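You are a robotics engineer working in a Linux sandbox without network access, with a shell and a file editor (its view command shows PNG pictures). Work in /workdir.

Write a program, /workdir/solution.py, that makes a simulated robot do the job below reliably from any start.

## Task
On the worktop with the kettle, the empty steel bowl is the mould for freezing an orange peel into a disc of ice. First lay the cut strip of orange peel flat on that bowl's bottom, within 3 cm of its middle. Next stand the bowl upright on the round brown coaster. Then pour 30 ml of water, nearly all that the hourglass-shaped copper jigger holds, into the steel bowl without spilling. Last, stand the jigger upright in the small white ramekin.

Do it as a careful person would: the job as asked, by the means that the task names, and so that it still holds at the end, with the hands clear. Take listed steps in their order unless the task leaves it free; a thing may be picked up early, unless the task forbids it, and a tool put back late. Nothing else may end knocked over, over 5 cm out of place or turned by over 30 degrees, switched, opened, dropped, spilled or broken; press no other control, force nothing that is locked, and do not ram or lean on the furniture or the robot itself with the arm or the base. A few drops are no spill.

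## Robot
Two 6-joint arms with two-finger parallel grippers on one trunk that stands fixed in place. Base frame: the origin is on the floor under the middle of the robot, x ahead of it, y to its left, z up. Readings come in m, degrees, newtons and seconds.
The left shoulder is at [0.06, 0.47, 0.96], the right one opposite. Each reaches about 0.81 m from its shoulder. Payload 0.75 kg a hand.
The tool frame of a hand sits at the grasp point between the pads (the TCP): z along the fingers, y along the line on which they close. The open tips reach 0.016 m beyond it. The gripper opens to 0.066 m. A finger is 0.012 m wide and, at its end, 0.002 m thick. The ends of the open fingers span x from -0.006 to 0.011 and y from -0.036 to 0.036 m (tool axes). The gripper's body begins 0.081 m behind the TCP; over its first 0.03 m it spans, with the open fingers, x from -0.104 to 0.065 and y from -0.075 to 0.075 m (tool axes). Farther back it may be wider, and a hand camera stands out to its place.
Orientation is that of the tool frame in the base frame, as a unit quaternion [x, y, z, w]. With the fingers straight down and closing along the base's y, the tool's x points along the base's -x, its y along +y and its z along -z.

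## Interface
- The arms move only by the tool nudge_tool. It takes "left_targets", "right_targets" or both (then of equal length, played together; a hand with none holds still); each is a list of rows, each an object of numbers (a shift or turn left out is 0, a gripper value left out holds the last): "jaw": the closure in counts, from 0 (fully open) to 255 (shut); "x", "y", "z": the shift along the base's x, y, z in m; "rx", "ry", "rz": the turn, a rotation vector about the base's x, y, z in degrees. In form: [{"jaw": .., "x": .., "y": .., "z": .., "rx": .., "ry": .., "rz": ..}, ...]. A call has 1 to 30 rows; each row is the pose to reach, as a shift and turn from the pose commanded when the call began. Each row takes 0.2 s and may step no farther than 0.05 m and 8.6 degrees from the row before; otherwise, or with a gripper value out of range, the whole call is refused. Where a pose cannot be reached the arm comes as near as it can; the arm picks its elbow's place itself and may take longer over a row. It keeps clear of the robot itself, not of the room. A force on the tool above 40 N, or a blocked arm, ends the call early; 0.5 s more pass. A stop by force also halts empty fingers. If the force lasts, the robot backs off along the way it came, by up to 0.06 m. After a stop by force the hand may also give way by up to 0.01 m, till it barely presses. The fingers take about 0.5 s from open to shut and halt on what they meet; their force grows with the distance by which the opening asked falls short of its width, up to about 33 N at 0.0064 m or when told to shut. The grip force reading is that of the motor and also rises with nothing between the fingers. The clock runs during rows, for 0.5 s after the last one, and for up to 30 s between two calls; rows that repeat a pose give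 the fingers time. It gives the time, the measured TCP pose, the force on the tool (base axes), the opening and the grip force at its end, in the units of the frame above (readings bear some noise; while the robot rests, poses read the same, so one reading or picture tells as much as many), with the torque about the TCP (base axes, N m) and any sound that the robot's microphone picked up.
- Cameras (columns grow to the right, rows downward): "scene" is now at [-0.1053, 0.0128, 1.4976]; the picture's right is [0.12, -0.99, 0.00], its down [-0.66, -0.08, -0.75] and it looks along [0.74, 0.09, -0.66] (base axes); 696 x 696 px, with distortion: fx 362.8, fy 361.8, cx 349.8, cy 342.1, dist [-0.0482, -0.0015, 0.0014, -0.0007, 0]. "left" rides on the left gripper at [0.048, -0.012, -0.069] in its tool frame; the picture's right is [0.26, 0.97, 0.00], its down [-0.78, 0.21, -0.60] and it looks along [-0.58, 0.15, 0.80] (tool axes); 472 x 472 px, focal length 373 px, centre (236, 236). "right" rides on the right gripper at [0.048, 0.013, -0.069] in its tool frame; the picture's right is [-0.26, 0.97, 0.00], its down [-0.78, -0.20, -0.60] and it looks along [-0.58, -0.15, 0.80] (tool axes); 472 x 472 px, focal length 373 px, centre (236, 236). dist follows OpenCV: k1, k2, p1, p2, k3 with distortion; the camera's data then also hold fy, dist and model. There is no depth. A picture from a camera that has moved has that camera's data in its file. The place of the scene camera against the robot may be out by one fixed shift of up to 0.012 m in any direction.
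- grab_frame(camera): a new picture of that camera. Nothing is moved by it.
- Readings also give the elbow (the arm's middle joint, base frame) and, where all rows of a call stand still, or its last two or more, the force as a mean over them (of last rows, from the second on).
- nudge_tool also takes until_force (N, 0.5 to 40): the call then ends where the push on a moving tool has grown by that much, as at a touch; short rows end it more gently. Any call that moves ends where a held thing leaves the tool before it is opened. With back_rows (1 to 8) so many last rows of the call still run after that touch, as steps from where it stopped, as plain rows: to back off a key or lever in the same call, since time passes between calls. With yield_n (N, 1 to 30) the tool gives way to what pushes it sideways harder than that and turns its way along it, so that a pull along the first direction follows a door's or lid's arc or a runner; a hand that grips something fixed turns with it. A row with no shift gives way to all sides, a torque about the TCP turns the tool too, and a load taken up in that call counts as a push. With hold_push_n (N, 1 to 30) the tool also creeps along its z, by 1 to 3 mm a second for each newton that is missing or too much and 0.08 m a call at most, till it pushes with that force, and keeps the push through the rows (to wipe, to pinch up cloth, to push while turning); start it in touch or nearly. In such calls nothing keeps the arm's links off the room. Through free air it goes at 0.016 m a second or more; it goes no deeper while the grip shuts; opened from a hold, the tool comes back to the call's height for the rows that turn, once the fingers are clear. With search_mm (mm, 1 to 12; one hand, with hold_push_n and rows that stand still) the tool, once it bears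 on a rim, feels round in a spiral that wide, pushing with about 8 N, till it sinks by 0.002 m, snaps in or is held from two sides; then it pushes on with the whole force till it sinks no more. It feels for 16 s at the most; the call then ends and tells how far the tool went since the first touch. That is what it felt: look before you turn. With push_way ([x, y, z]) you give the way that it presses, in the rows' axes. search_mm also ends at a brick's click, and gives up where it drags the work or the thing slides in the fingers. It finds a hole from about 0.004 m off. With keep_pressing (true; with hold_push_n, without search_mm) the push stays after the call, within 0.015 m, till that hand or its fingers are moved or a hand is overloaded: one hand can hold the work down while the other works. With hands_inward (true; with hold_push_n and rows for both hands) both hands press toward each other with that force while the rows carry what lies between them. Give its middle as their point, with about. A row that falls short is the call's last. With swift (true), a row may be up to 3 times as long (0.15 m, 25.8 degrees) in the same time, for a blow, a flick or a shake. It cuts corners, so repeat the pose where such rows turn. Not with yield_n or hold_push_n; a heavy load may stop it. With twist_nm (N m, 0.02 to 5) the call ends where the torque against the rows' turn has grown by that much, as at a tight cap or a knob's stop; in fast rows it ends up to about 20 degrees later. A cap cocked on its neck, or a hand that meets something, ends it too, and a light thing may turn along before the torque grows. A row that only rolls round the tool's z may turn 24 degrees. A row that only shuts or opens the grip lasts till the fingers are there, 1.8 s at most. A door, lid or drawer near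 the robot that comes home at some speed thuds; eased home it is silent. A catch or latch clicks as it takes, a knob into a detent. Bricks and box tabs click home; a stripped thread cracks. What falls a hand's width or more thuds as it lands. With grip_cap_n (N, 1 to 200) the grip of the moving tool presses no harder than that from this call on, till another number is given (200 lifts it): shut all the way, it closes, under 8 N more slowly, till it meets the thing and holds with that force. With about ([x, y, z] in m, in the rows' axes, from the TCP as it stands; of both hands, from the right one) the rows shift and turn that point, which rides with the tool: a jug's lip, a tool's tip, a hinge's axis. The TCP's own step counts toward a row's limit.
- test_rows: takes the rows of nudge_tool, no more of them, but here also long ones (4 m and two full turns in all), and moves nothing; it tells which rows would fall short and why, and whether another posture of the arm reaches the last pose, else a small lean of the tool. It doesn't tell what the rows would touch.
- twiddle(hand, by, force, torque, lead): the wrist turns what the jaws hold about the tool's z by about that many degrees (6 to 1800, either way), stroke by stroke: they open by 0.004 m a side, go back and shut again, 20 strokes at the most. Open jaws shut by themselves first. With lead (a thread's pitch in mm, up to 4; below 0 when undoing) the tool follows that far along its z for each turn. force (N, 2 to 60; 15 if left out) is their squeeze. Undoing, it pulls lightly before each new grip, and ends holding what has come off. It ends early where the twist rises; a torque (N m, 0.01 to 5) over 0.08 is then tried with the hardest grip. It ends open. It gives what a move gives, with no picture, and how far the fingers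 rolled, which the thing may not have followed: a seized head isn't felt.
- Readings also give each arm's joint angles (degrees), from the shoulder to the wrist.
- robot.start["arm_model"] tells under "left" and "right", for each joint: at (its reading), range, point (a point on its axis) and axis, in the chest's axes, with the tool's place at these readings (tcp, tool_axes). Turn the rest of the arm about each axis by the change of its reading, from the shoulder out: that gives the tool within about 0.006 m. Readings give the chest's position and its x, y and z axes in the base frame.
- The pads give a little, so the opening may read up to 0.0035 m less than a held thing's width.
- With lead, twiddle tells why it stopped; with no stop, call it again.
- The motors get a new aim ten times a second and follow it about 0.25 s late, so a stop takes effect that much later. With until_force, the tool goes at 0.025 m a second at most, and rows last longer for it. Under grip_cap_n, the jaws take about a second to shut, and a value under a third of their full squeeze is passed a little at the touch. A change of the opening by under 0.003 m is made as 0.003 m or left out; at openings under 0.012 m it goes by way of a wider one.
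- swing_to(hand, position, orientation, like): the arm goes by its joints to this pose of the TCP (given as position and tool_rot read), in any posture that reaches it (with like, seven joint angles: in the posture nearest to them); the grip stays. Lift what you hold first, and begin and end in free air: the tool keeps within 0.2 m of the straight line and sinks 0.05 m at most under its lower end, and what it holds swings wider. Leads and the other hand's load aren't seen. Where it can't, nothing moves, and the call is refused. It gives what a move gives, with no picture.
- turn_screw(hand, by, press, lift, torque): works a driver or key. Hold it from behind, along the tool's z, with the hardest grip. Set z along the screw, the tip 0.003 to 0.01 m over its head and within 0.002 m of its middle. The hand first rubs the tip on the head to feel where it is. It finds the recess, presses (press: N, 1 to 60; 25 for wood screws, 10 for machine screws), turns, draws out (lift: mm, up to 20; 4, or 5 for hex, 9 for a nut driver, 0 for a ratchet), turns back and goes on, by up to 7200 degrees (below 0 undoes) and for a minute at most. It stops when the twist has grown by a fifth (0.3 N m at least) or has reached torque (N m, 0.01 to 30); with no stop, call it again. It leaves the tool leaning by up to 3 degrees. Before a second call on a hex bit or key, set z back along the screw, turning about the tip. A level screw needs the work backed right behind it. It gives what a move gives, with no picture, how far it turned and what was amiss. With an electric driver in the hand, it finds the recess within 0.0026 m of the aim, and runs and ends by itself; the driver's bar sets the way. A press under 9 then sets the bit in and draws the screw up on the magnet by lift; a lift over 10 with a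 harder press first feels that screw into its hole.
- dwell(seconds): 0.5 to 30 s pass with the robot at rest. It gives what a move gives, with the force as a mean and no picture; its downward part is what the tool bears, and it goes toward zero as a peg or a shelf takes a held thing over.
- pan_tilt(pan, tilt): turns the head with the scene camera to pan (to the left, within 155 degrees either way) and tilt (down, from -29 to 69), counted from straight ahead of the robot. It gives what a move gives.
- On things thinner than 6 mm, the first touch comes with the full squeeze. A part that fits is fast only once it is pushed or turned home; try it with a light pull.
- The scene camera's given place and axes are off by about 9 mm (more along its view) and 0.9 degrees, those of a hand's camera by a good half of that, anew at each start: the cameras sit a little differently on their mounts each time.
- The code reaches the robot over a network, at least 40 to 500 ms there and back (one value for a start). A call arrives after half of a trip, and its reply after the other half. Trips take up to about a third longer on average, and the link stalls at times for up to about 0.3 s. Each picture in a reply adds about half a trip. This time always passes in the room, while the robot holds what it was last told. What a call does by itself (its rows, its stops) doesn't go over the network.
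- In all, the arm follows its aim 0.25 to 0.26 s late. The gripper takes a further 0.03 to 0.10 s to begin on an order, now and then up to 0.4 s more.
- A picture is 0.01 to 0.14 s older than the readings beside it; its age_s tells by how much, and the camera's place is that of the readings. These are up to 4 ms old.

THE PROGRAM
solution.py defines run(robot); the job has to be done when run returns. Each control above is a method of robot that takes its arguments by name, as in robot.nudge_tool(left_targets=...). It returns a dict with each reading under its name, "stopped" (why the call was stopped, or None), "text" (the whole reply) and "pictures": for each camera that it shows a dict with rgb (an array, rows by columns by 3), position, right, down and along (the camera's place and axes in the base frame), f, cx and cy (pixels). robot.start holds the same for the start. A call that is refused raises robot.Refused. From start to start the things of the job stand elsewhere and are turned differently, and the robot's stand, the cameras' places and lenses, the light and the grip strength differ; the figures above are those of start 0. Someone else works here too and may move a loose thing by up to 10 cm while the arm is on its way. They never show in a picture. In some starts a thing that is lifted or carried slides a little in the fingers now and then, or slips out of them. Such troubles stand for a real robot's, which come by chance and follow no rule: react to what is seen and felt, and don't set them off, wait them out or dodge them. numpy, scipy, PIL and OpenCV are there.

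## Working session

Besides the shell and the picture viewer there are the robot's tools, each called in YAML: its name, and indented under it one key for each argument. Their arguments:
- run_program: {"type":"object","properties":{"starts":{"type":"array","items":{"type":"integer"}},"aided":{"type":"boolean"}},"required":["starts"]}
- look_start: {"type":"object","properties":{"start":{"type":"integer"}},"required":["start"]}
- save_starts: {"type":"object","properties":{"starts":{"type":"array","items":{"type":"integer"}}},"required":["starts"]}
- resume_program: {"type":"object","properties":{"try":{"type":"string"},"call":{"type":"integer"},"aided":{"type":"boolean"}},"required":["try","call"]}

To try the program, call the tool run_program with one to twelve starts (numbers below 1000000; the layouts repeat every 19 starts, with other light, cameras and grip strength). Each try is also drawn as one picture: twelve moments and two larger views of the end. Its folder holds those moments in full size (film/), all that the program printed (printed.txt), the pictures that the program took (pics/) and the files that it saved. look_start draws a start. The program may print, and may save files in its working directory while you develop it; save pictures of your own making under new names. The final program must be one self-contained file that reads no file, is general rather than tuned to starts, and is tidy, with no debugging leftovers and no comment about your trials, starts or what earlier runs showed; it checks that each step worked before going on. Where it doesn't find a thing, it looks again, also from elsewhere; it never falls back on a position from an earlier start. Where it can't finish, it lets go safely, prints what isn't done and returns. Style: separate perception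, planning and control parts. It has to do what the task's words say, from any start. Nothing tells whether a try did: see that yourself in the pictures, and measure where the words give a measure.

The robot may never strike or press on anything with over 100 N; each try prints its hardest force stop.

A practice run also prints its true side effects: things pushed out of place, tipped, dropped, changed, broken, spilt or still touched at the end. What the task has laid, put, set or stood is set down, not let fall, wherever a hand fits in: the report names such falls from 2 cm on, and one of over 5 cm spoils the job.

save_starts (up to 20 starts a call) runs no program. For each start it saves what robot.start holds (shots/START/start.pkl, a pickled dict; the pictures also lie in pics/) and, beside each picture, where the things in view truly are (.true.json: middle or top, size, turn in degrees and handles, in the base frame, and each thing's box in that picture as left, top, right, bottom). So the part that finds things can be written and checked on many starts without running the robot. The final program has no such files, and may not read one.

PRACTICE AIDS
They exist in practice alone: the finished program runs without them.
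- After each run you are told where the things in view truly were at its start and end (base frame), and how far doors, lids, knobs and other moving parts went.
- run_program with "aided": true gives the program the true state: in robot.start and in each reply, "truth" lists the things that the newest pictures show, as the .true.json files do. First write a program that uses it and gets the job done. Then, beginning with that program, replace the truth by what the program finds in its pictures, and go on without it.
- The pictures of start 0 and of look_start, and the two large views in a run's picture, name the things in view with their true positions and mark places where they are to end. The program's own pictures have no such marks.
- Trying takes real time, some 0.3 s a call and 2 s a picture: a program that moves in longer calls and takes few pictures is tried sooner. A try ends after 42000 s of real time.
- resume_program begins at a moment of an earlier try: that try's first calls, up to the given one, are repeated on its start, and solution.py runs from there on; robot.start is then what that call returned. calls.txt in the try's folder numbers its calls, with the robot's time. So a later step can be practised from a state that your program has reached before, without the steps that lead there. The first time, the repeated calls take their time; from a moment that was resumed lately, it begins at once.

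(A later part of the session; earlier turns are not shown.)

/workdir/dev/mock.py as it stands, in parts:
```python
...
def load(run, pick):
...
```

run_program:
  starts: [31,50,69,88,107,126,145,164,183,202,221,240]
  aided: true

```text
start 31: the program ran to its end; ended at 449 s after 296 calls; force stops 0; side effects: jigger is still touched; picture: runs/034_start31/film.png
truly, at the start (base frame, m): orange peel middle [0.38, 0.13, 0.914]; steel cube bowl middle [0.509, 0.331, 0.938], turned 123.0 degrees; coaster middle [0.45, 0.088, 0.913], turned 53.0 degrees; tall copper jigger middle [0.367, -0.17, 0.971], turned -31.0 degrees; ramekin middle [0.573, -0.107, 0.933], turned 0.0 degrees; kettle switch middle [0.549, -0.453, 0.948], turned to 0.0 degrees (shut 0.0, open 14.0); kettle lid middle [0.623, -0.371, 1.125], turned to -0.0 degrees (shut 0.0, open 82.0); kettle middle [0.632, -0.398, 1.024], turned -70.0 degrees; kettle base middle [0.621, -0.368, 0.921], turned -70.0 degrees
truly, at the end (base frame, m): orange peel middle [0.452, 0.087, 0.924]; steel cube bowl middle [0.449, 0.088, 0.944], turned 94.0 degrees; tall copper jigger middle [0.366, -0.089, 1.098], turned -8.0 degrees; ramekin middle [0.573, -0.107, 0.933], turned 0.0 degrees; top sink run drawer middle [0.524, 0.155, 0.787], slid to 0.0 (shut 0.0, open 0.475); orange middle [0.711, 0.003, 0.953]; kettle lid middle [0.623, -0.371, 1.125], turned to -0.0 degrees (shut 0.0, open 82.0); orange middle [0.756, -0.061, 0.953]; kettle middle [0.632, -0.398, 1.024], turned -70.0 degrees; kettle base middle [0.621, -0.368, 0.921], turned -70.0 degrees; white fruit bowl middle [0.757, -0.015, 0.934], turned -90.0 degrees; kettle switch middle [0.549, -0.453, 0.948], turned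 to 0.0 degrees (shut 0.0, open 14.0)
truly, parts that move: kettle switch turns from 0 (shut) to 14 (open) degrees: 0 at the start, 0 to 0 on the way, 0 at the end; kettle lid turns from 0 (shut) to 82 (open) degrees: -0 at the start, -0 to -0 on the way, -0 at the end; top sink run drawer slides from 0 (shut) to 475 (open) mm: 0 at the start, 0 to 0 on the way, 0 at the end; second sink run drawer slides from 0 (shut) to 475 (open) mm: 0 at the start, 0 to 0 on the way, 0 at the end; third sink run drawer slides from 0 (shut) to 475 (open) mm: 0 at the start, 0 to 0 on the way, 0 at the end
variant flip 0 0.052 70
Trouble: the left arm was stopped: stopped in row 2 (left hand): the held thing left the tool; the commanded pose is now the measured one
water 37.33310307239613

start 50: the program ran to its end; ended at 239 s after 194 calls; force stops 0; side effects: jigger is still touched; something was spilt; picture: runs/034_start50/film.png
truly, at the start (base frame, m): orange peel middle [0.38, 0.13, 0.914]; steel cube bowl middle [0.509, 0.331, 0.938], turned 123.0 degrees; coaster middle [0.45, 0.088, 0.913], turned 53.0 degrees; tall copper jigger middle [0.367, -0.17, 0.971], turned -31.0 degrees; ramekin middle [0.573, -0.107, 0.933], turned 0.0 degrees; kettle switch middle [0.549, -0.453, 0.948], turned to 0.0 degrees (shut 0.0, open 14.0); kettle lid middle [0.623, -0.371, 1.125], turned to -0.0 degrees (shut 0.0, open 82.0); kettle middle [0.632, -0.398, 1.024], turned -70.0 degrees; kettle base middle [0.621, -0.368, 0.921], turned -70.0 degrees
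truly, at the end (base frame, m): orange peel middle [0.456, 0.087, 0.924]; steel cube bowl middle [0.451, 0.087, 0.944], turned 95.0 degrees; tall copper jigger middle [0.369, -0.093, 1.099], turned -9.0 degrees; ramekin middle [0.573, -0.107, 0.933], turned 0.0 degrees; top sink run drawer middle [0.524, 0.155, 0.787], slid to 0.0 (shut 0.0, open 0.475); kettle lid middle [0.623, -0.371, 1.125], turned to -0.0 degrees (shut 0.0, open 82.0); orange middle [0.711, 0.003, 0.953]; kettle middle [0.632, -0.398, 1.024], turned -70.0 degrees; orange middle [0.756, -0.061, 0.953]; kettle base middle [0.621, -0.368, 0.921], turned -70.0 degrees; white fruit bowl middle [0.757, -0.015, 0.934], turned -90.0 degrees; kettle switch middle [0.549, -0.453, 0.948], turned to 0.0 degrees (shut 0.0, open 14.0)
truly, parts that move: kettle switch turns from 0 (shut) to 14 (open) degrees: 0 at the start, 0 to 0 on the way, 0 at the end; kettle lid turns from 0 (shut) to 82 (open) degrees: -0 at the start, -0 to -0 on the way, -0 at the end; top sink run drawer slides from 0 (shut) to 475 (open) mm: 0 at the start, 0 to 0 on the way, 0 at the end; second sink run drawer slides from 0 (shut) to 475 (open) mm: 0 at the start, 0 to 0 on the way, 0 at the end; third sink run drawer slides from 0 (shut) to 475 (open) mm: 0 at the start, 0 to 0 on the way, 0 at the end
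variant flip 0 0.052 70
water 36.645620339722626

start 69: the program ran to its end; ended at 342 s after 244 calls; force stops 0; side effects: jigger is still touched; picture: runs/034_start69/film.png
truly, at the start (base frame, m): orange peel middle [0.38, 0.13, 0.914]; steel cube bowl middle [0.509, 0.331, 0.938], turned 123.0 degrees; coaster middle [0.45, 0.088, 0.913], turned 53.0 degrees; tall copper jigger middle [0.367, -0.17, 0.971], turned -31.0 degrees; ramekin middle [0.573, -0.107, 0.933], turned 0.0 degrees; kettle switch middle [0.549, -0.453, 0.948], turned to 0.0 degrees (shut 0.0, open 14.0); kettle lid middle [0.623, -0.371, 1.125], turned to -0.0 degrees (shut 0.0, open 82.0); kettle middle [0.632, -0.398, 1.024], turned -70.0 degrees; kettle base middle [0.621, -0.368, 0.921], turned -70.0 degrees
truly, at the end (base frame, m): orange peel middle [0.455, 0.086, 0.924]; steel cube bowl middle [0.45, 0.088, 0.944], turned 94.0 degrees; tall copper jigger middle [0.369, -0.089, 1.099], turned -8.0 degrees; ramekin middle [0.573, -0.107, 0.933], turned 0.0 degrees; top sink run drawer middle [0.524, 0.155, 0.787], slid to 0.0 (shut 0.0, open 0.475); orange middle [0.711, 0.003, 0.953]; kettle lid middle [0.623, -0.371, 1.125], turned to -0.0 degrees (shut 0.0, open 82.0); orange middle [0.756, -0.061, 0.953]; kettle middle [0.632, -0.398, 1.024], turned -70.0 degrees; kettle base middle [0.621, -0.368, 0.921], turned -70.0 degrees; white fruit bowl middle [0.757, -0.015, 0.934], turned -90.0 degrees; kettle switch middle [0.549, -0.453, 0.948], turned to 0.0 degrees (shut 0.0, open 14.0)
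truly, parts that move: kettle switch turns from 0 (shut) to 14 (open) degrees: 0 at the start, 0 to 0 on the way, 0 at the end; kettle lid turns from 0 (shut) to 82 (open) degrees: -0 at the start, -0 to -0 on the way, -0 at the end; top sink run drawer slides from 0 (shut) to 475 (open) mm: 0 at the start, 0 to 0 on the way, 0 at the end; second sink run drawer slides from 0 (shut) to 475 (open) mm: 0 at the start, 0 to 0 on the way, 0 at the end
variant flip 3 0.052 70
water 37.331490361731426

start 88: the program ran to its end; ended at 464 s after 349 calls; force stops 0; side effects: jigger is still touched; picture: runs/034_start88/film.png
truly, at the start (base frame, m): orange peel middle [0.38, 0.13, 0.914]; steel cube bowl middle [0.509, 0.331, 0.938], turned 123.0 degrees; coaster middle [0.45, 0.088, 0.913], turned 53.0 degrees; tall copper jigger middle [0.367, -0.17, 0.971], turned -31.0 degrees; ramekin middle [0.573, -0.107, 0.933], turned 0.0 degrees; kettle switch middle [0.549, -0.453, 0.948], turned to 0.0 degrees (shut 0.0, open 14.0); kettle lid middle [0.623, -0.371, 1.125], turned to -0.0 degrees (shut 0.0, open 82.0); kettle middle [0.632, -0.398, 1.024], turned -70.0 degrees; kettle base middle [0.621, -0.368, 0.921], turned -70.0 degrees
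truly, at the end (base frame, m): orange peel middle [0.454, 0.087, 0.924]; steel cube bowl middle [0.454, 0.087, 0.944], turned 94.0 degrees; tall copper jigger middle [0.367, -0.089, 1.101], turned -8.0 degrees; ramekin middle [0.573, -0.107, 0.933], turned 0.0 degrees; top sink run drawer middle [0.524, 0.155, 0.787], slid to 0.0 (shut 0.0, open 0.475); orange middle [0.711, 0.003, 0.953]; kettle lid middle [0.623, -0.371, 1.125], turned to -0.0 degrees (shut 0.0, open 82.0); orange middle [0.756, -0.061, 0.953]; kettle middle [0.632, -0.398, 1.024], turned -70.0 degrees; kettle base middle [0.621, -0.368, 0.921], turned -70.0 degrees; white fruit bowl middle [0.757, -0.015, 0.934], turned -90.0 degrees; kettle switch middle [0.549, -0.453, 0.948], turned to 0.0 degrees (shut 0.0, open 14.0)
truly, parts that move: kettle switch turns from 0 (shut) to 14 (open) degrees: 0 at the start, 0 to 0 on the way, 0 at the end; kettle lid turns from 0 (shut) to 82 (open) degrees: -0 at the start, -0 to -0 on the way, -0 at the end; top sink run drawer slides from 0 (shut) to 475 (open) mm: 0 at the start, 0 to 0 on the way, 0 at the end; second sink run drawer slides from 0 (shut) to 475 (open) mm: 0 at the start, 0 to 0 on the way, 0 at the end; third sink run drawer slides from 0 (shut) to 475 (open) mm: 0 at the start, 0 to 0 on the way, 0 at the end
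variant flip 8 0.052 70
water 37.44707905638318

start 107: the program ran to its end; ended at 170 s after 113 calls; force stops 0; side effects: jigger is still touched; picture: runs/034_start107/film.png
truly, at the start (base frame, m): orange peel middle [0.38, 0.13, 0.914]; steel cube bowl middle [0.509, 0.331, 0.938], turned 123.0 degrees; coaster middle [0.45, 0.088, 0.913], turned 53.0 degrees; tall copper jigger middle [0.367, -0.17, 0.971], turned -31.0 degrees; ramekin middle [0.573, -0.107, 0.933], turned 0.0 degrees; kettle switch middle [0.549, -0.453, 0.948], turned to 0.0 degrees (shut 0.0, open 14.0); kettle lid middle [0.623, -0.371, 1.125], turned to -0.0 degrees (shut 0.0, open 82.0); kettle middle [0.632, -0.398, 1.024], turned -70.0 degrees; kettle base middle [0.621, -0.368, 0.921], turned -70.0 degrees
truly, at the end (base frame, m): orange peel middle [0.38, 0.13, 0.914]; steel cube bowl middle [0.451, 0.087, 0.944], turned 96.0 degrees; tall copper jigger middle [0.37, -0.088, 1.101], turned -7.0 degrees; ramekin middle [0.573, -0.107, 0.933], turned 0.0 degrees; top sink run drawer middle [0.524, 0.155, 0.787], slid to 0.0 (shut 0.0, open 0.475); orange middle [0.711, 0.003, 0.953]; kettle lid middle [0.623, -0.371, 1.125], turned to -0.0 degrees (shut 0.0, open 82.0); orange middle [0.756, -0.061, 0.953]; kettle middle [0.632, -0.398, 1.024], turned -70.0 degrees; kettle base middle [0.621, -0.368, 0.921], turned -70.0 degrees; white fruit bowl middle [0.757, -0.015, 0.934], turned -90.0 degrees; kettle switch middle [0.549, -0.453, 0.948], turned to 0.0 degrees (shut 0.0, open 14.0)
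truly, parts that move: kettle switch turns from 0 (shut) to 14 (open) degrees: 0 at the start, 0 to 0 on the way, 0 at the end; kettle lid turns from 0 (shut) to 82 (open) degrees: -0 at the start, -0 to -0 on the way, -0 at the end; top sink run drawer slides from 0 (shut) to 475 (open) mm: 0 at the start, 0 to 0 on the way, 0 at the end; second sink run drawer slides from 0 (shut) to 475 (open) mm: 0 at the start, 0 to 0 on the way, 0 at the end
variant none 0 0.052 70
water 37.449096714958465

start 126: the program ran to its end; ended at 225 s after 160 calls; force stops 0; side effects: jigger is still touched; picture: runs/034_start126/film.png
truly, at the start (base frame, m): orange peel middle [0.38, 0.13, 0.914]; steel cube bowl middle [0.509, 0.331, 0.938], turned 123.0 degrees; coaster middle [0.45, 0.088, 0.913], turned 53.0 degrees; tall copper jigger middle [0.367, -0.17, 0.971], turned -31.0 degrees; ramekin middle [0.573, -0.107, 0.933], turned 0.0 degrees; kettle switch middle [0.549, -0.453, 0.948], turned to 0.0 degrees (shut 0.0, open 14.0); kettle lid middle [0.623, -0.371, 1.125], turned to -0.0 degrees (shut 0.0, open 82.0); kettle middle [0.632, -0.398, 1.024], turned -70.0 degrees; kettle base middle [0.621, -0.368, 0.921], turned -70.0 degrees; top sink run drawer middle [0.524, 0.155, 0.787], slid to 0.0 (shut 0.0, open 0.475)
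truly, at the end (base frame, m): orange peel middle [0.447, 0.105, 0.924]; steel cube bowl middle [0.448, 0.088, 0.944], turned 94.0 degrees; tall copper jigger middle [0.365, -0.087, 1.101], turned -9.0 degrees; ramekin middle [0.573, -0.107, 0.933], turned 0.0 degrees; top sink run drawer middle [0.524, 0.155, 0.787], slid to 0.0 (shut 0.0, open 0.475); orange middle [0.711, 0.003, 0.953]; kettle lid middle [0.623, -0.371, 1.125], turned to -0.0 degrees (shut 0.0, open 82.0); orange middle [0.756, -0.061, 0.953]; kettle middle [0.632, -0.398, 1.024], turned -70.0 degrees; kettle base middle [0.621, -0.368, 0.921], turned -70.0 degrees; white fruit bowl middle [0.757, -0.015, 0.934], turned -90.0 degrees; kettle switch middle [0.549, -0.453, 0.948], turned to 0.0 degrees (shut 0.0, open 14.0)
truly, parts that move: kettle switch turns from 0 (shut) to 14 (open) degrees: 0 at the start, 0 to 0 on the way, 0 at the end; kettle lid turns from 0 (shut) to 82 (open) degrees: -0 at the start, -0 to -0 on the way, -0 at the end; top sink run drawer slides from 0 (shut) to 475 (open) mm: 0 at the start, 0 to 0 on the way, 0 at the end; second sink run drawer slides from 0 (shut) to 475 (open) mm: 0 at the start, 0 to 0 on the way, 0 at the end
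variant up 3 0.052 70
water 36.30609799990094

start 145: the program ran to its end; ended at 254 s after 205 calls; force stops 0; side effects: spilled 22 ml or g; jigger is still touched; something was spilt; picture: runs/034_start145/film.png
truly, at the start (base frame, m): orange peel middle [0.38, 0.13, 0.914]; steel cube bowl middle [0.509, 0.331, 0.938], turned 123.0 degrees; coaster middle [0.45, 0.088, 0.913], turned 53.0 degrees; tall copper jigger middle [0.367, -0.17, 0.971], turned -31.0 degrees; ramekin middle [0.573, -0.107, 0.933], turned 0.0 degrees; kettle switch middle [0.549, -0.453, 0.948], turned to 0.0 degrees (shut 0.0, open 14.0); kettle lid middle [0.623, -0.371, 1.125], turned to -0.0 degrees (shut 0.0, open 82.0); kettle middle [0.632, -0.398, 1.024], turned -70.0 degrees; kettle base middle [0.621, -0.368, 0.921], turned -70.0 degrees
truly, at the end (base frame, m): orange peel middle [0.46, 0.08, 0.924]; steel cube bowl middle [0.449, 0.086, 0.944], turned 98.0 degrees; tall copper jigger middle [0.368, -0.09, 1.106], turned -9.0 degrees; ramekin middle [0.573, -0.107, 0.933], turned 0.0 degrees; top sink run drawer middle [0.524, 0.155, 0.787], slid to 0.0 (shut 0.0, open 0.475); kettle lid middle [0.623, -0.371, 1.125], turned to -0.0 degrees (shut 0.0, open 82.0); orange middle [0.711, 0.003, 0.953]; orange middle [0.756, -0.061, 0.953]; kettle middle [0.632, -0.398, 1.024], turned -70.0 degrees; kettle base middle [0.621, -0.368, 0.921], turned -70.0 degrees; white fruit bowl middle [0.757, -0.015, 0.934], turned -90.0 degrees; kettle switch middle [0.549, -0.453, 0.948], turned to 0.0 degrees (shut 0.0, open 14.0)
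truly, parts that move: kettle switch turns from 0 (shut) to 14 (open) degrees: 0 at the start, 0 to 0 on the way, 0 at the end; kettle lid turns from 0 (shut) to 82 (open) degrees: -0 at the start, -0 to -0 on the way, -0 at the end; top sink run drawer slides from 0 (shut) to 475 (open) mm: 0 at the start, 0 to 0 on the way, 0 at the end; second sink run drawer slides from 0 (shut) to 475 (open) mm: 0 at the start, 0 to 0 on the way, 0 at the end
variant up 8 0.052 70
Trouble: the left arm was stopped: stopped in row 6 (left hand): the held thing left the tool; the commanded pose is now the measured one
Trouble: the bowl has slipped from the fingers
water 37.67583383920082

start 164: the program ran to its end; ended at 232 s after 177 calls; force stops 0; side effects: jigger is still touched; something was spilt; picture: runs/034_start164/film.png
truly, at the start (base frame, m): orange peel middle [0.38, 0.13, 0.914]; steel cube bowl middle [0.509, 0.331, 0.938], turned 123.0 degrees; coaster middle [0.45, 0.088, 0.913], turned 53.0 degrees; tall copper jigger middle [0.367, -0.17, 0.971], turned -31.0 degrees; ramekin middle [0.573, -0.107, 0.933], turned 0.0 degrees; kettle switch middle [0.549, -0.453, 0.948], turned to 0.0 degrees (shut 0.0, open 14.0); kettle lid middle [0.623, -0.371, 1.125], turned to -0.0 degrees (shut 0.0, open 82.0); kettle middle [0.632, -0.398, 1.024], turned -70.0 degrees; kettle base middle [0.621, -0.368, 0.921], turned -70.0 degrees
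truly, at the end (base frame, m): orange peel middle [0.452, 0.094, 0.924]; steel cube bowl middle [0.449, 0.087, 0.944], turned 95.0 degrees; tall copper jigger middle [0.367, -0.087, 1.099], turned -9.0 degrees; ramekin middle [0.573, -0.107, 0.933], turned 0.0 degrees; top sink run drawer middle [0.524, 0.155, 0.787], slid to 0.0 (shut 0.0, open 0.475); orange middle [0.711, 0.003, 0.953]; kettle lid middle [0.623, -0.371, 1.125], turned to -0.0 degrees (shut 0.0, open 82.0); orange middle [0.756, -0.061, 0.953]; kettle middle [0.632, -0.398, 1.024], turned -70.0 degrees; kettle base middle [0.621, -0.368, 0.921], turned -70.0 degrees; white fruit bowl middle [0.757, -0.015, 0.934], turned -90.0 degrees; kettle switch middle [0.549, -0.453, 0.948], turned to 0.0 degrees (shut 0.0, open 14.0)
truly, parts that move: kettle switch turns from 0 (shut) to 14 (open) degrees: 0 at the start, 0 to 0 on the way, 0 at the end; kettle lid turns from 0 (shut) to 82 (open) degrees: -0 at the start, -0 to -0 on the way, -0 at the end; top sink run drawer slides from 0 (shut) to 475 (open) mm: 0 at the start, 0 to 0 on the way, 0 at the end; second sink run drawer slides from 0 (shut) to 475 (open) mm: 0 at the start, 0 to 0 on the way, 0 at the end
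variant up 16 0.052 70
water 37.21590308327521

start 183: the program ran to its end; ended at 216 s after 164 calls; force stops 0; side effects: jigger is still touched; picture: runs/034_start183/film.png
truly, at the start (base frame, m): orange peel middle [0.38, 0.13, 0.914]; steel cube bowl middle [0.509, 0.331, 0.938], turned 123.0 degrees; coaster middle [0.45, 0.088, 0.913], turned 53.0 degrees; tall copper jigger middle [0.367, -0.17, 0.971], turned -31.0 degrees; ramekin middle [0.573, -0.107, 0.933], turned 0.0 degrees; kettle switch middle [0.549, -0.453, 0.948], turned to 0.0 degrees (shut 0.0, open 14.0); kettle lid middle [0.623, -0.371, 1.125], turned to -0.0 degrees (shut 0.0, open 82.0); kettle middle [0.632, -0.398, 1.024], turned -70.0 degrees; kettle base middle [0.621, -0.368, 0.921], turned -70.0 degrees
truly, at the end (base frame, m): orange peel middle [0.454, 0.084, 0.924]; steel cube bowl middle [0.453, 0.086, 0.944], turned 95.0 degrees; tall copper jigger middle [0.389, -0.041, 1.076], turned -7.0 degrees; ramekin middle [0.573, -0.107, 0.933], turned 0.0 degrees; orange middle [0.711, 0.003, 0.953]; top sink run drawer middle [0.524, 0.155, 0.787], slid to 0.0 (shut 0.0, open 0.475); orange middle [0.756, -0.061, 0.953]; white fruit bowl middle [0.757, -0.015, 0.934], turned -90.0 degrees; kettle lid middle [0.623, -0.371, 1.125], turned to -0.0 degrees (shut 0.0, open 82.0); kettle base middle [0.621, -0.368, 0.921], turned -70.0 degrees; orange middle [0.804, 0.001, 0.953]; kettle middle [0.632, -0.398, 1.024], turned -70.0 degrees
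truly, parts that move: kettle switch turns from 0 (shut) to 14 (open) degrees: 0 at the start, 0 to 0 on the way, 0 at the end; kettle lid turns from 0 (shut) to 82 (open) degrees: -0 at the start, -0 to -0 on the way, -0 at the end; top sink run drawer slides from 0 (shut) to 475 (open) mm: 0 at the start, 0 to 0 on the way, 0 at the end; second sink run drawer slides from 0 (shut) to 475 (open) mm: 0 at the start, 0 to 0 on the way, 0 at the end
variant up 4 0.016 0
water 37.67583383920082

start 202: the program ran to its end; ended at 238 s after 174 calls; force stops 0; side effects: jigger is still touched; picture: runs/034_start202/film.png
truly, at the start (base frame, m): orange peel middle [0.38, 0.13, 0.914]; steel cube bowl middle [0.509, 0.331, 0.938], turned 123.0 degrees; coaster middle [0.45, 0.088, 0.913], turned 53.0 degrees; tall copper jigger middle [0.367, -0.17, 0.971], turned -31.0 degrees; ramekin middle [0.573, -0.107, 0.933], turned 0.0 degrees; kettle switch middle [0.549, -0.453, 0.948], turned to 0.0 degrees (shut 0.0, open 14.0); kettle lid middle [0.623, -0.371, 1.125], turned to -0.0 degrees (shut 0.0, open 82.0); kettle middle [0.632, -0.398, 1.024], turned -70.0 degrees; kettle base middle [0.621, -0.368, 0.921], turned -70.0 degrees; top sink run drawer middle [0.524, 0.155, 0.787], slid to 0.0 (shut 0.0, open 0.475)
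truly, at the end (base frame, m): orange peel middle [0.45, 0.087, 0.924]; steel cube bowl middle [0.449, 0.088, 0.944], turned 88.0 degrees; tall copper jigger middle [0.402, -0.105, 1.101], turned -8.0 degrees; ramekin middle [0.573, -0.107, 0.933], turned 0.0 degrees; kettle lid middle [0.623, -0.371, 1.125], turned to -0.0 degrees (shut 0.0, open 82.0); orange middle [0.711, 0.003, 0.953]; top sink run drawer middle [0.524, 0.155, 0.787], slid to 0.0 (shut 0.0, open 0.475); kettle middle [0.632, -0.398, 1.024], turned -70.0 degrees; orange middle [0.756, -0.061, 0.953]; kettle base middle [0.621, -0.368, 0.921], turned -70.0 degrees; white fruit bowl middle [0.757, -0.015, 0.934], turned -90.0 degrees; kettle switch middle [0.549, -0.453, 0.948], turned to 0.0 degrees (shut 0.0, open 14.0); orange middle [0.804, 0.001, 0.953]
truly, parts that move: kettle switch turns from 0 (shut) to 14 (open) degrees: 0 at the start, 0 to 0 on the way, 0 at the end; kettle lid turns from 0 (shut) to 82 (open) degrees: -0 at the start, -0 to -0 on the way, -0 at the end; top sink run drawer slides from 0 (shut) to 475 (open) mm: 0 at the start, 0 to 0 on the way, 0 at the end; second sink run drawer slides from 0 (shut) to 475 (open) mm: 0 at the start, 0 to 0 on the way, 0 at the end; tap lever turns from 0 (shut) to 40 (open) degrees: 0 at the start, 0 to 0 on the way, 0 at the end; tap spout turns from 0 (shut) to 60 (open) degrees: 0 at the start, 0 to 0 on the way, 0 at the end
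variant up 3 0.058 110
water 37.21952849583083

start 221: the program ran to its end; ended at 202 s after 176 calls; force stops 0; side effects: jigger is still touched; picture: runs/034_start221/film.png
truly, at the start (base frame, m): orange peel middle [0.38, 0.13, 0.914]; steel cube bowl middle [0.509, 0.331, 0.938], turned 123.0 degrees; coaster middle [0.45, 0.088, 0.913], turned 53.0 degrees; tall copper jigger middle [0.367, -0.17, 0.971], turned -31.0 degrees; ramekin middle [0.573, -0.107, 0.933], turned 0.0 degrees; kettle switch middle [0.549, -0.453, 0.948], turned to 0.0 degrees (shut 0.0, open 14.0); kettle lid middle [0.623, -0.371, 1.125], turned to -0.0 degrees (shut 0.0, open 82.0); kettle middle [0.632, -0.398, 1.024], turned -70.0 degrees; kettle base middle [0.621, -0.368, 0.921], turned -70.0 degrees
truly, at the end (base frame, m): orange peel middle [0.452, 0.086, 0.924]; steel cube bowl middle [0.451, 0.086, 0.944], turned 94.0 degrees; tall copper jigger middle [0.367, -0.09, 1.1], turned -8.0 degrees; ramekin middle [0.573, -0.107, 0.933], turned 0.0 degrees; top sink run drawer middle [0.524, 0.155, 0.787], slid to 0.0 (shut 0.0, open 0.475); orange middle [0.711, 0.003, 0.953]; kettle lid middle [0.623, -0.371, 1.125], turned to -0.0 degrees (shut 0.0, open 82.0); orange middle [0.756, -0.061, 0.953]; kettle middle [0.632, -0.398, 1.024], turned -70.0 degrees; kettle base middle [0.621, -0.368, 0.921], turned -70.0 degrees; white fruit bowl middle [0.757, -0.015, 0.934], turned -90.0 degrees; kettle switch middle [0.549, -0.453, 0.948], turned to 0.0 degrees (shut 0.0, open 14.0)
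truly, parts that move: kettle switch turns from 0 (shut) to 14 (open) degrees: 0 at the start, 0 to 0 on the way, 0 at the end; kettle lid turns from 0 (shut) to 82 (open) degrees: -0 at the start, -0 to -0 on the way, -0 at the end; top sink run drawer slides from 0 (shut) to 475 (open) mm: 0 at the start, 0 to 0 on the way, 0 at the end; second sink run drawer slides from 0 (shut) to 475 (open) mm: 0 at the start, 0 to 0 on the way, 0 at the end
variant up 0 0.052 70
water 37.907011228504324

start 240: the program ran to its end; ended at 197 s after 158 calls; force stops 0; side effects: jigger is still touched; picture: runs/034_start240/film.png
truly, at the start (base frame, m): orange peel middle [0.38, 0.13, 0.914]; steel cube bowl middle [0.509, 0.331, 0.938], turned 123.0 degrees; coaster middle [0.45, 0.088, 0.913], turned 53.0 degrees; tall copper jigger middle [0.367, -0.17, 0.971], turned -31.0 degrees; ramekin middle [0.573, -0.107, 0.933], turned 0.0 degrees; kettle switch middle [0.549, -0.453, 0.948], turned to 0.0 degrees (shut 0.0, open 14.0); kettle lid middle [0.623, -0.371, 1.125], turned to -0.0 degrees (shut 0.0, open 82.0); kettle middle [0.632, -0.398, 1.024], turned -70.0 degrees; kettle base middle [0.621, -0.368, 0.921], turned -70.0 degrees
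truly, at the end (base frame, m): orange peel middle [0.455, 0.087, 0.924]; steel cube bowl middle [0.455, 0.087, 0.944], turned 94.0 degrees; tall copper jigger middle [0.436, -0.079, 1.061], turned -57.0 degrees; ramekin middle [0.573, -0.107, 0.933], turned 0.0 degrees; orange middle [0.711, 0.003, 0.953]; orange middle [0.756, -0.061, 0.953]; top sink run drawer middle [0.524, 0.155, 0.787], slid to 0.0 (shut 0.0, open 0.475); white fruit bowl middle [0.757, -0.015, 0.934], turned -90.0 degrees; kettle lid middle [0.623, -0.371, 1.125], turned to -0.0 degrees (shut 0.0, open 82.0); kettle base middle [0.621, -0.368, 0.921], turned -70.0 degrees; kettle middle [0.632, -0.398, 1.024], turned -70.0 degrees; orange middle [0.804, 0.001, 0.953]; kettle switch middle [0.549, -0.453, 0.948], turned to 0.0 degrees (shut 0.0, open 14.0)
truly, parts that move: kettle switch turns from 0 (shut) to 14 (open) degrees: 0 at the start, 0 to 0 on the way, 0 at the end; kettle lid turns from 0 (shut) to 82 (open) degrees: -0 at the start, -0 to -0 on the way, -0 at the end; top sink run drawer slides from 0 (shut) to 475 (open) mm: 0 at the start, 0 to 0 on the way, 0 at the end; second sink run drawer slides from 0 (shut) to 475 (open) mm: 0 at the start, 0 to 0 on the way, 0 at the end
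variant up 6 0.045 150
water 36.645620339722626
```

```bash
cd /workdir && cat > dev/v1.py <<'E'
import sys, pickle, glob, cv2, numpy as np
run, times, z = sys.argv[1], [float(t) for t in sys.argv[2].split(',')], float(sys.argv[3])
rows = []
for s in sys.argv[4:]:
    S = pickle.load(open(glob.glob(f'/workdir/runs/{run}_start{s}/shots.pkl')[0], 'rb')); v = open(f'/workdir/runs/{run}_start{s}/printed.txt').readline()[8:-1]
    ims = []
    for t in times:
        tt, im = min(S, key=lambda x: abs(x[0] - t))
        im = cv2.resize(np.ascontiguousarray(im[20:270, 115:385, ::-1]), None, fx=z, fy=z, interpolation=cv2.INTER_CUBIC)
        im = np.clip(im * 1.25, 0, 255).astype(np.uint8)
        cv2.putText(im, '%s %s t%.1f' % (s, v, tt), (3, 14), 0, 0.5, (255, 0, 0), 1); ims.append(im)
    rows.append(np.hstack(ims))
cv2.imwrite('/workdir/pics/v.png', np.vstack(rows))
E
for s in 31 50 69 88; do grep "FLIP" runs/034_start$s/dev.txt | awk '{print $NF}' | tr '\n' ' '; echo; done; python3 dev/v1.py 034 0,4,9,18 1.7 107 221 31 50
```

```text
False False True 
True 
False True 
False False False False False 
```

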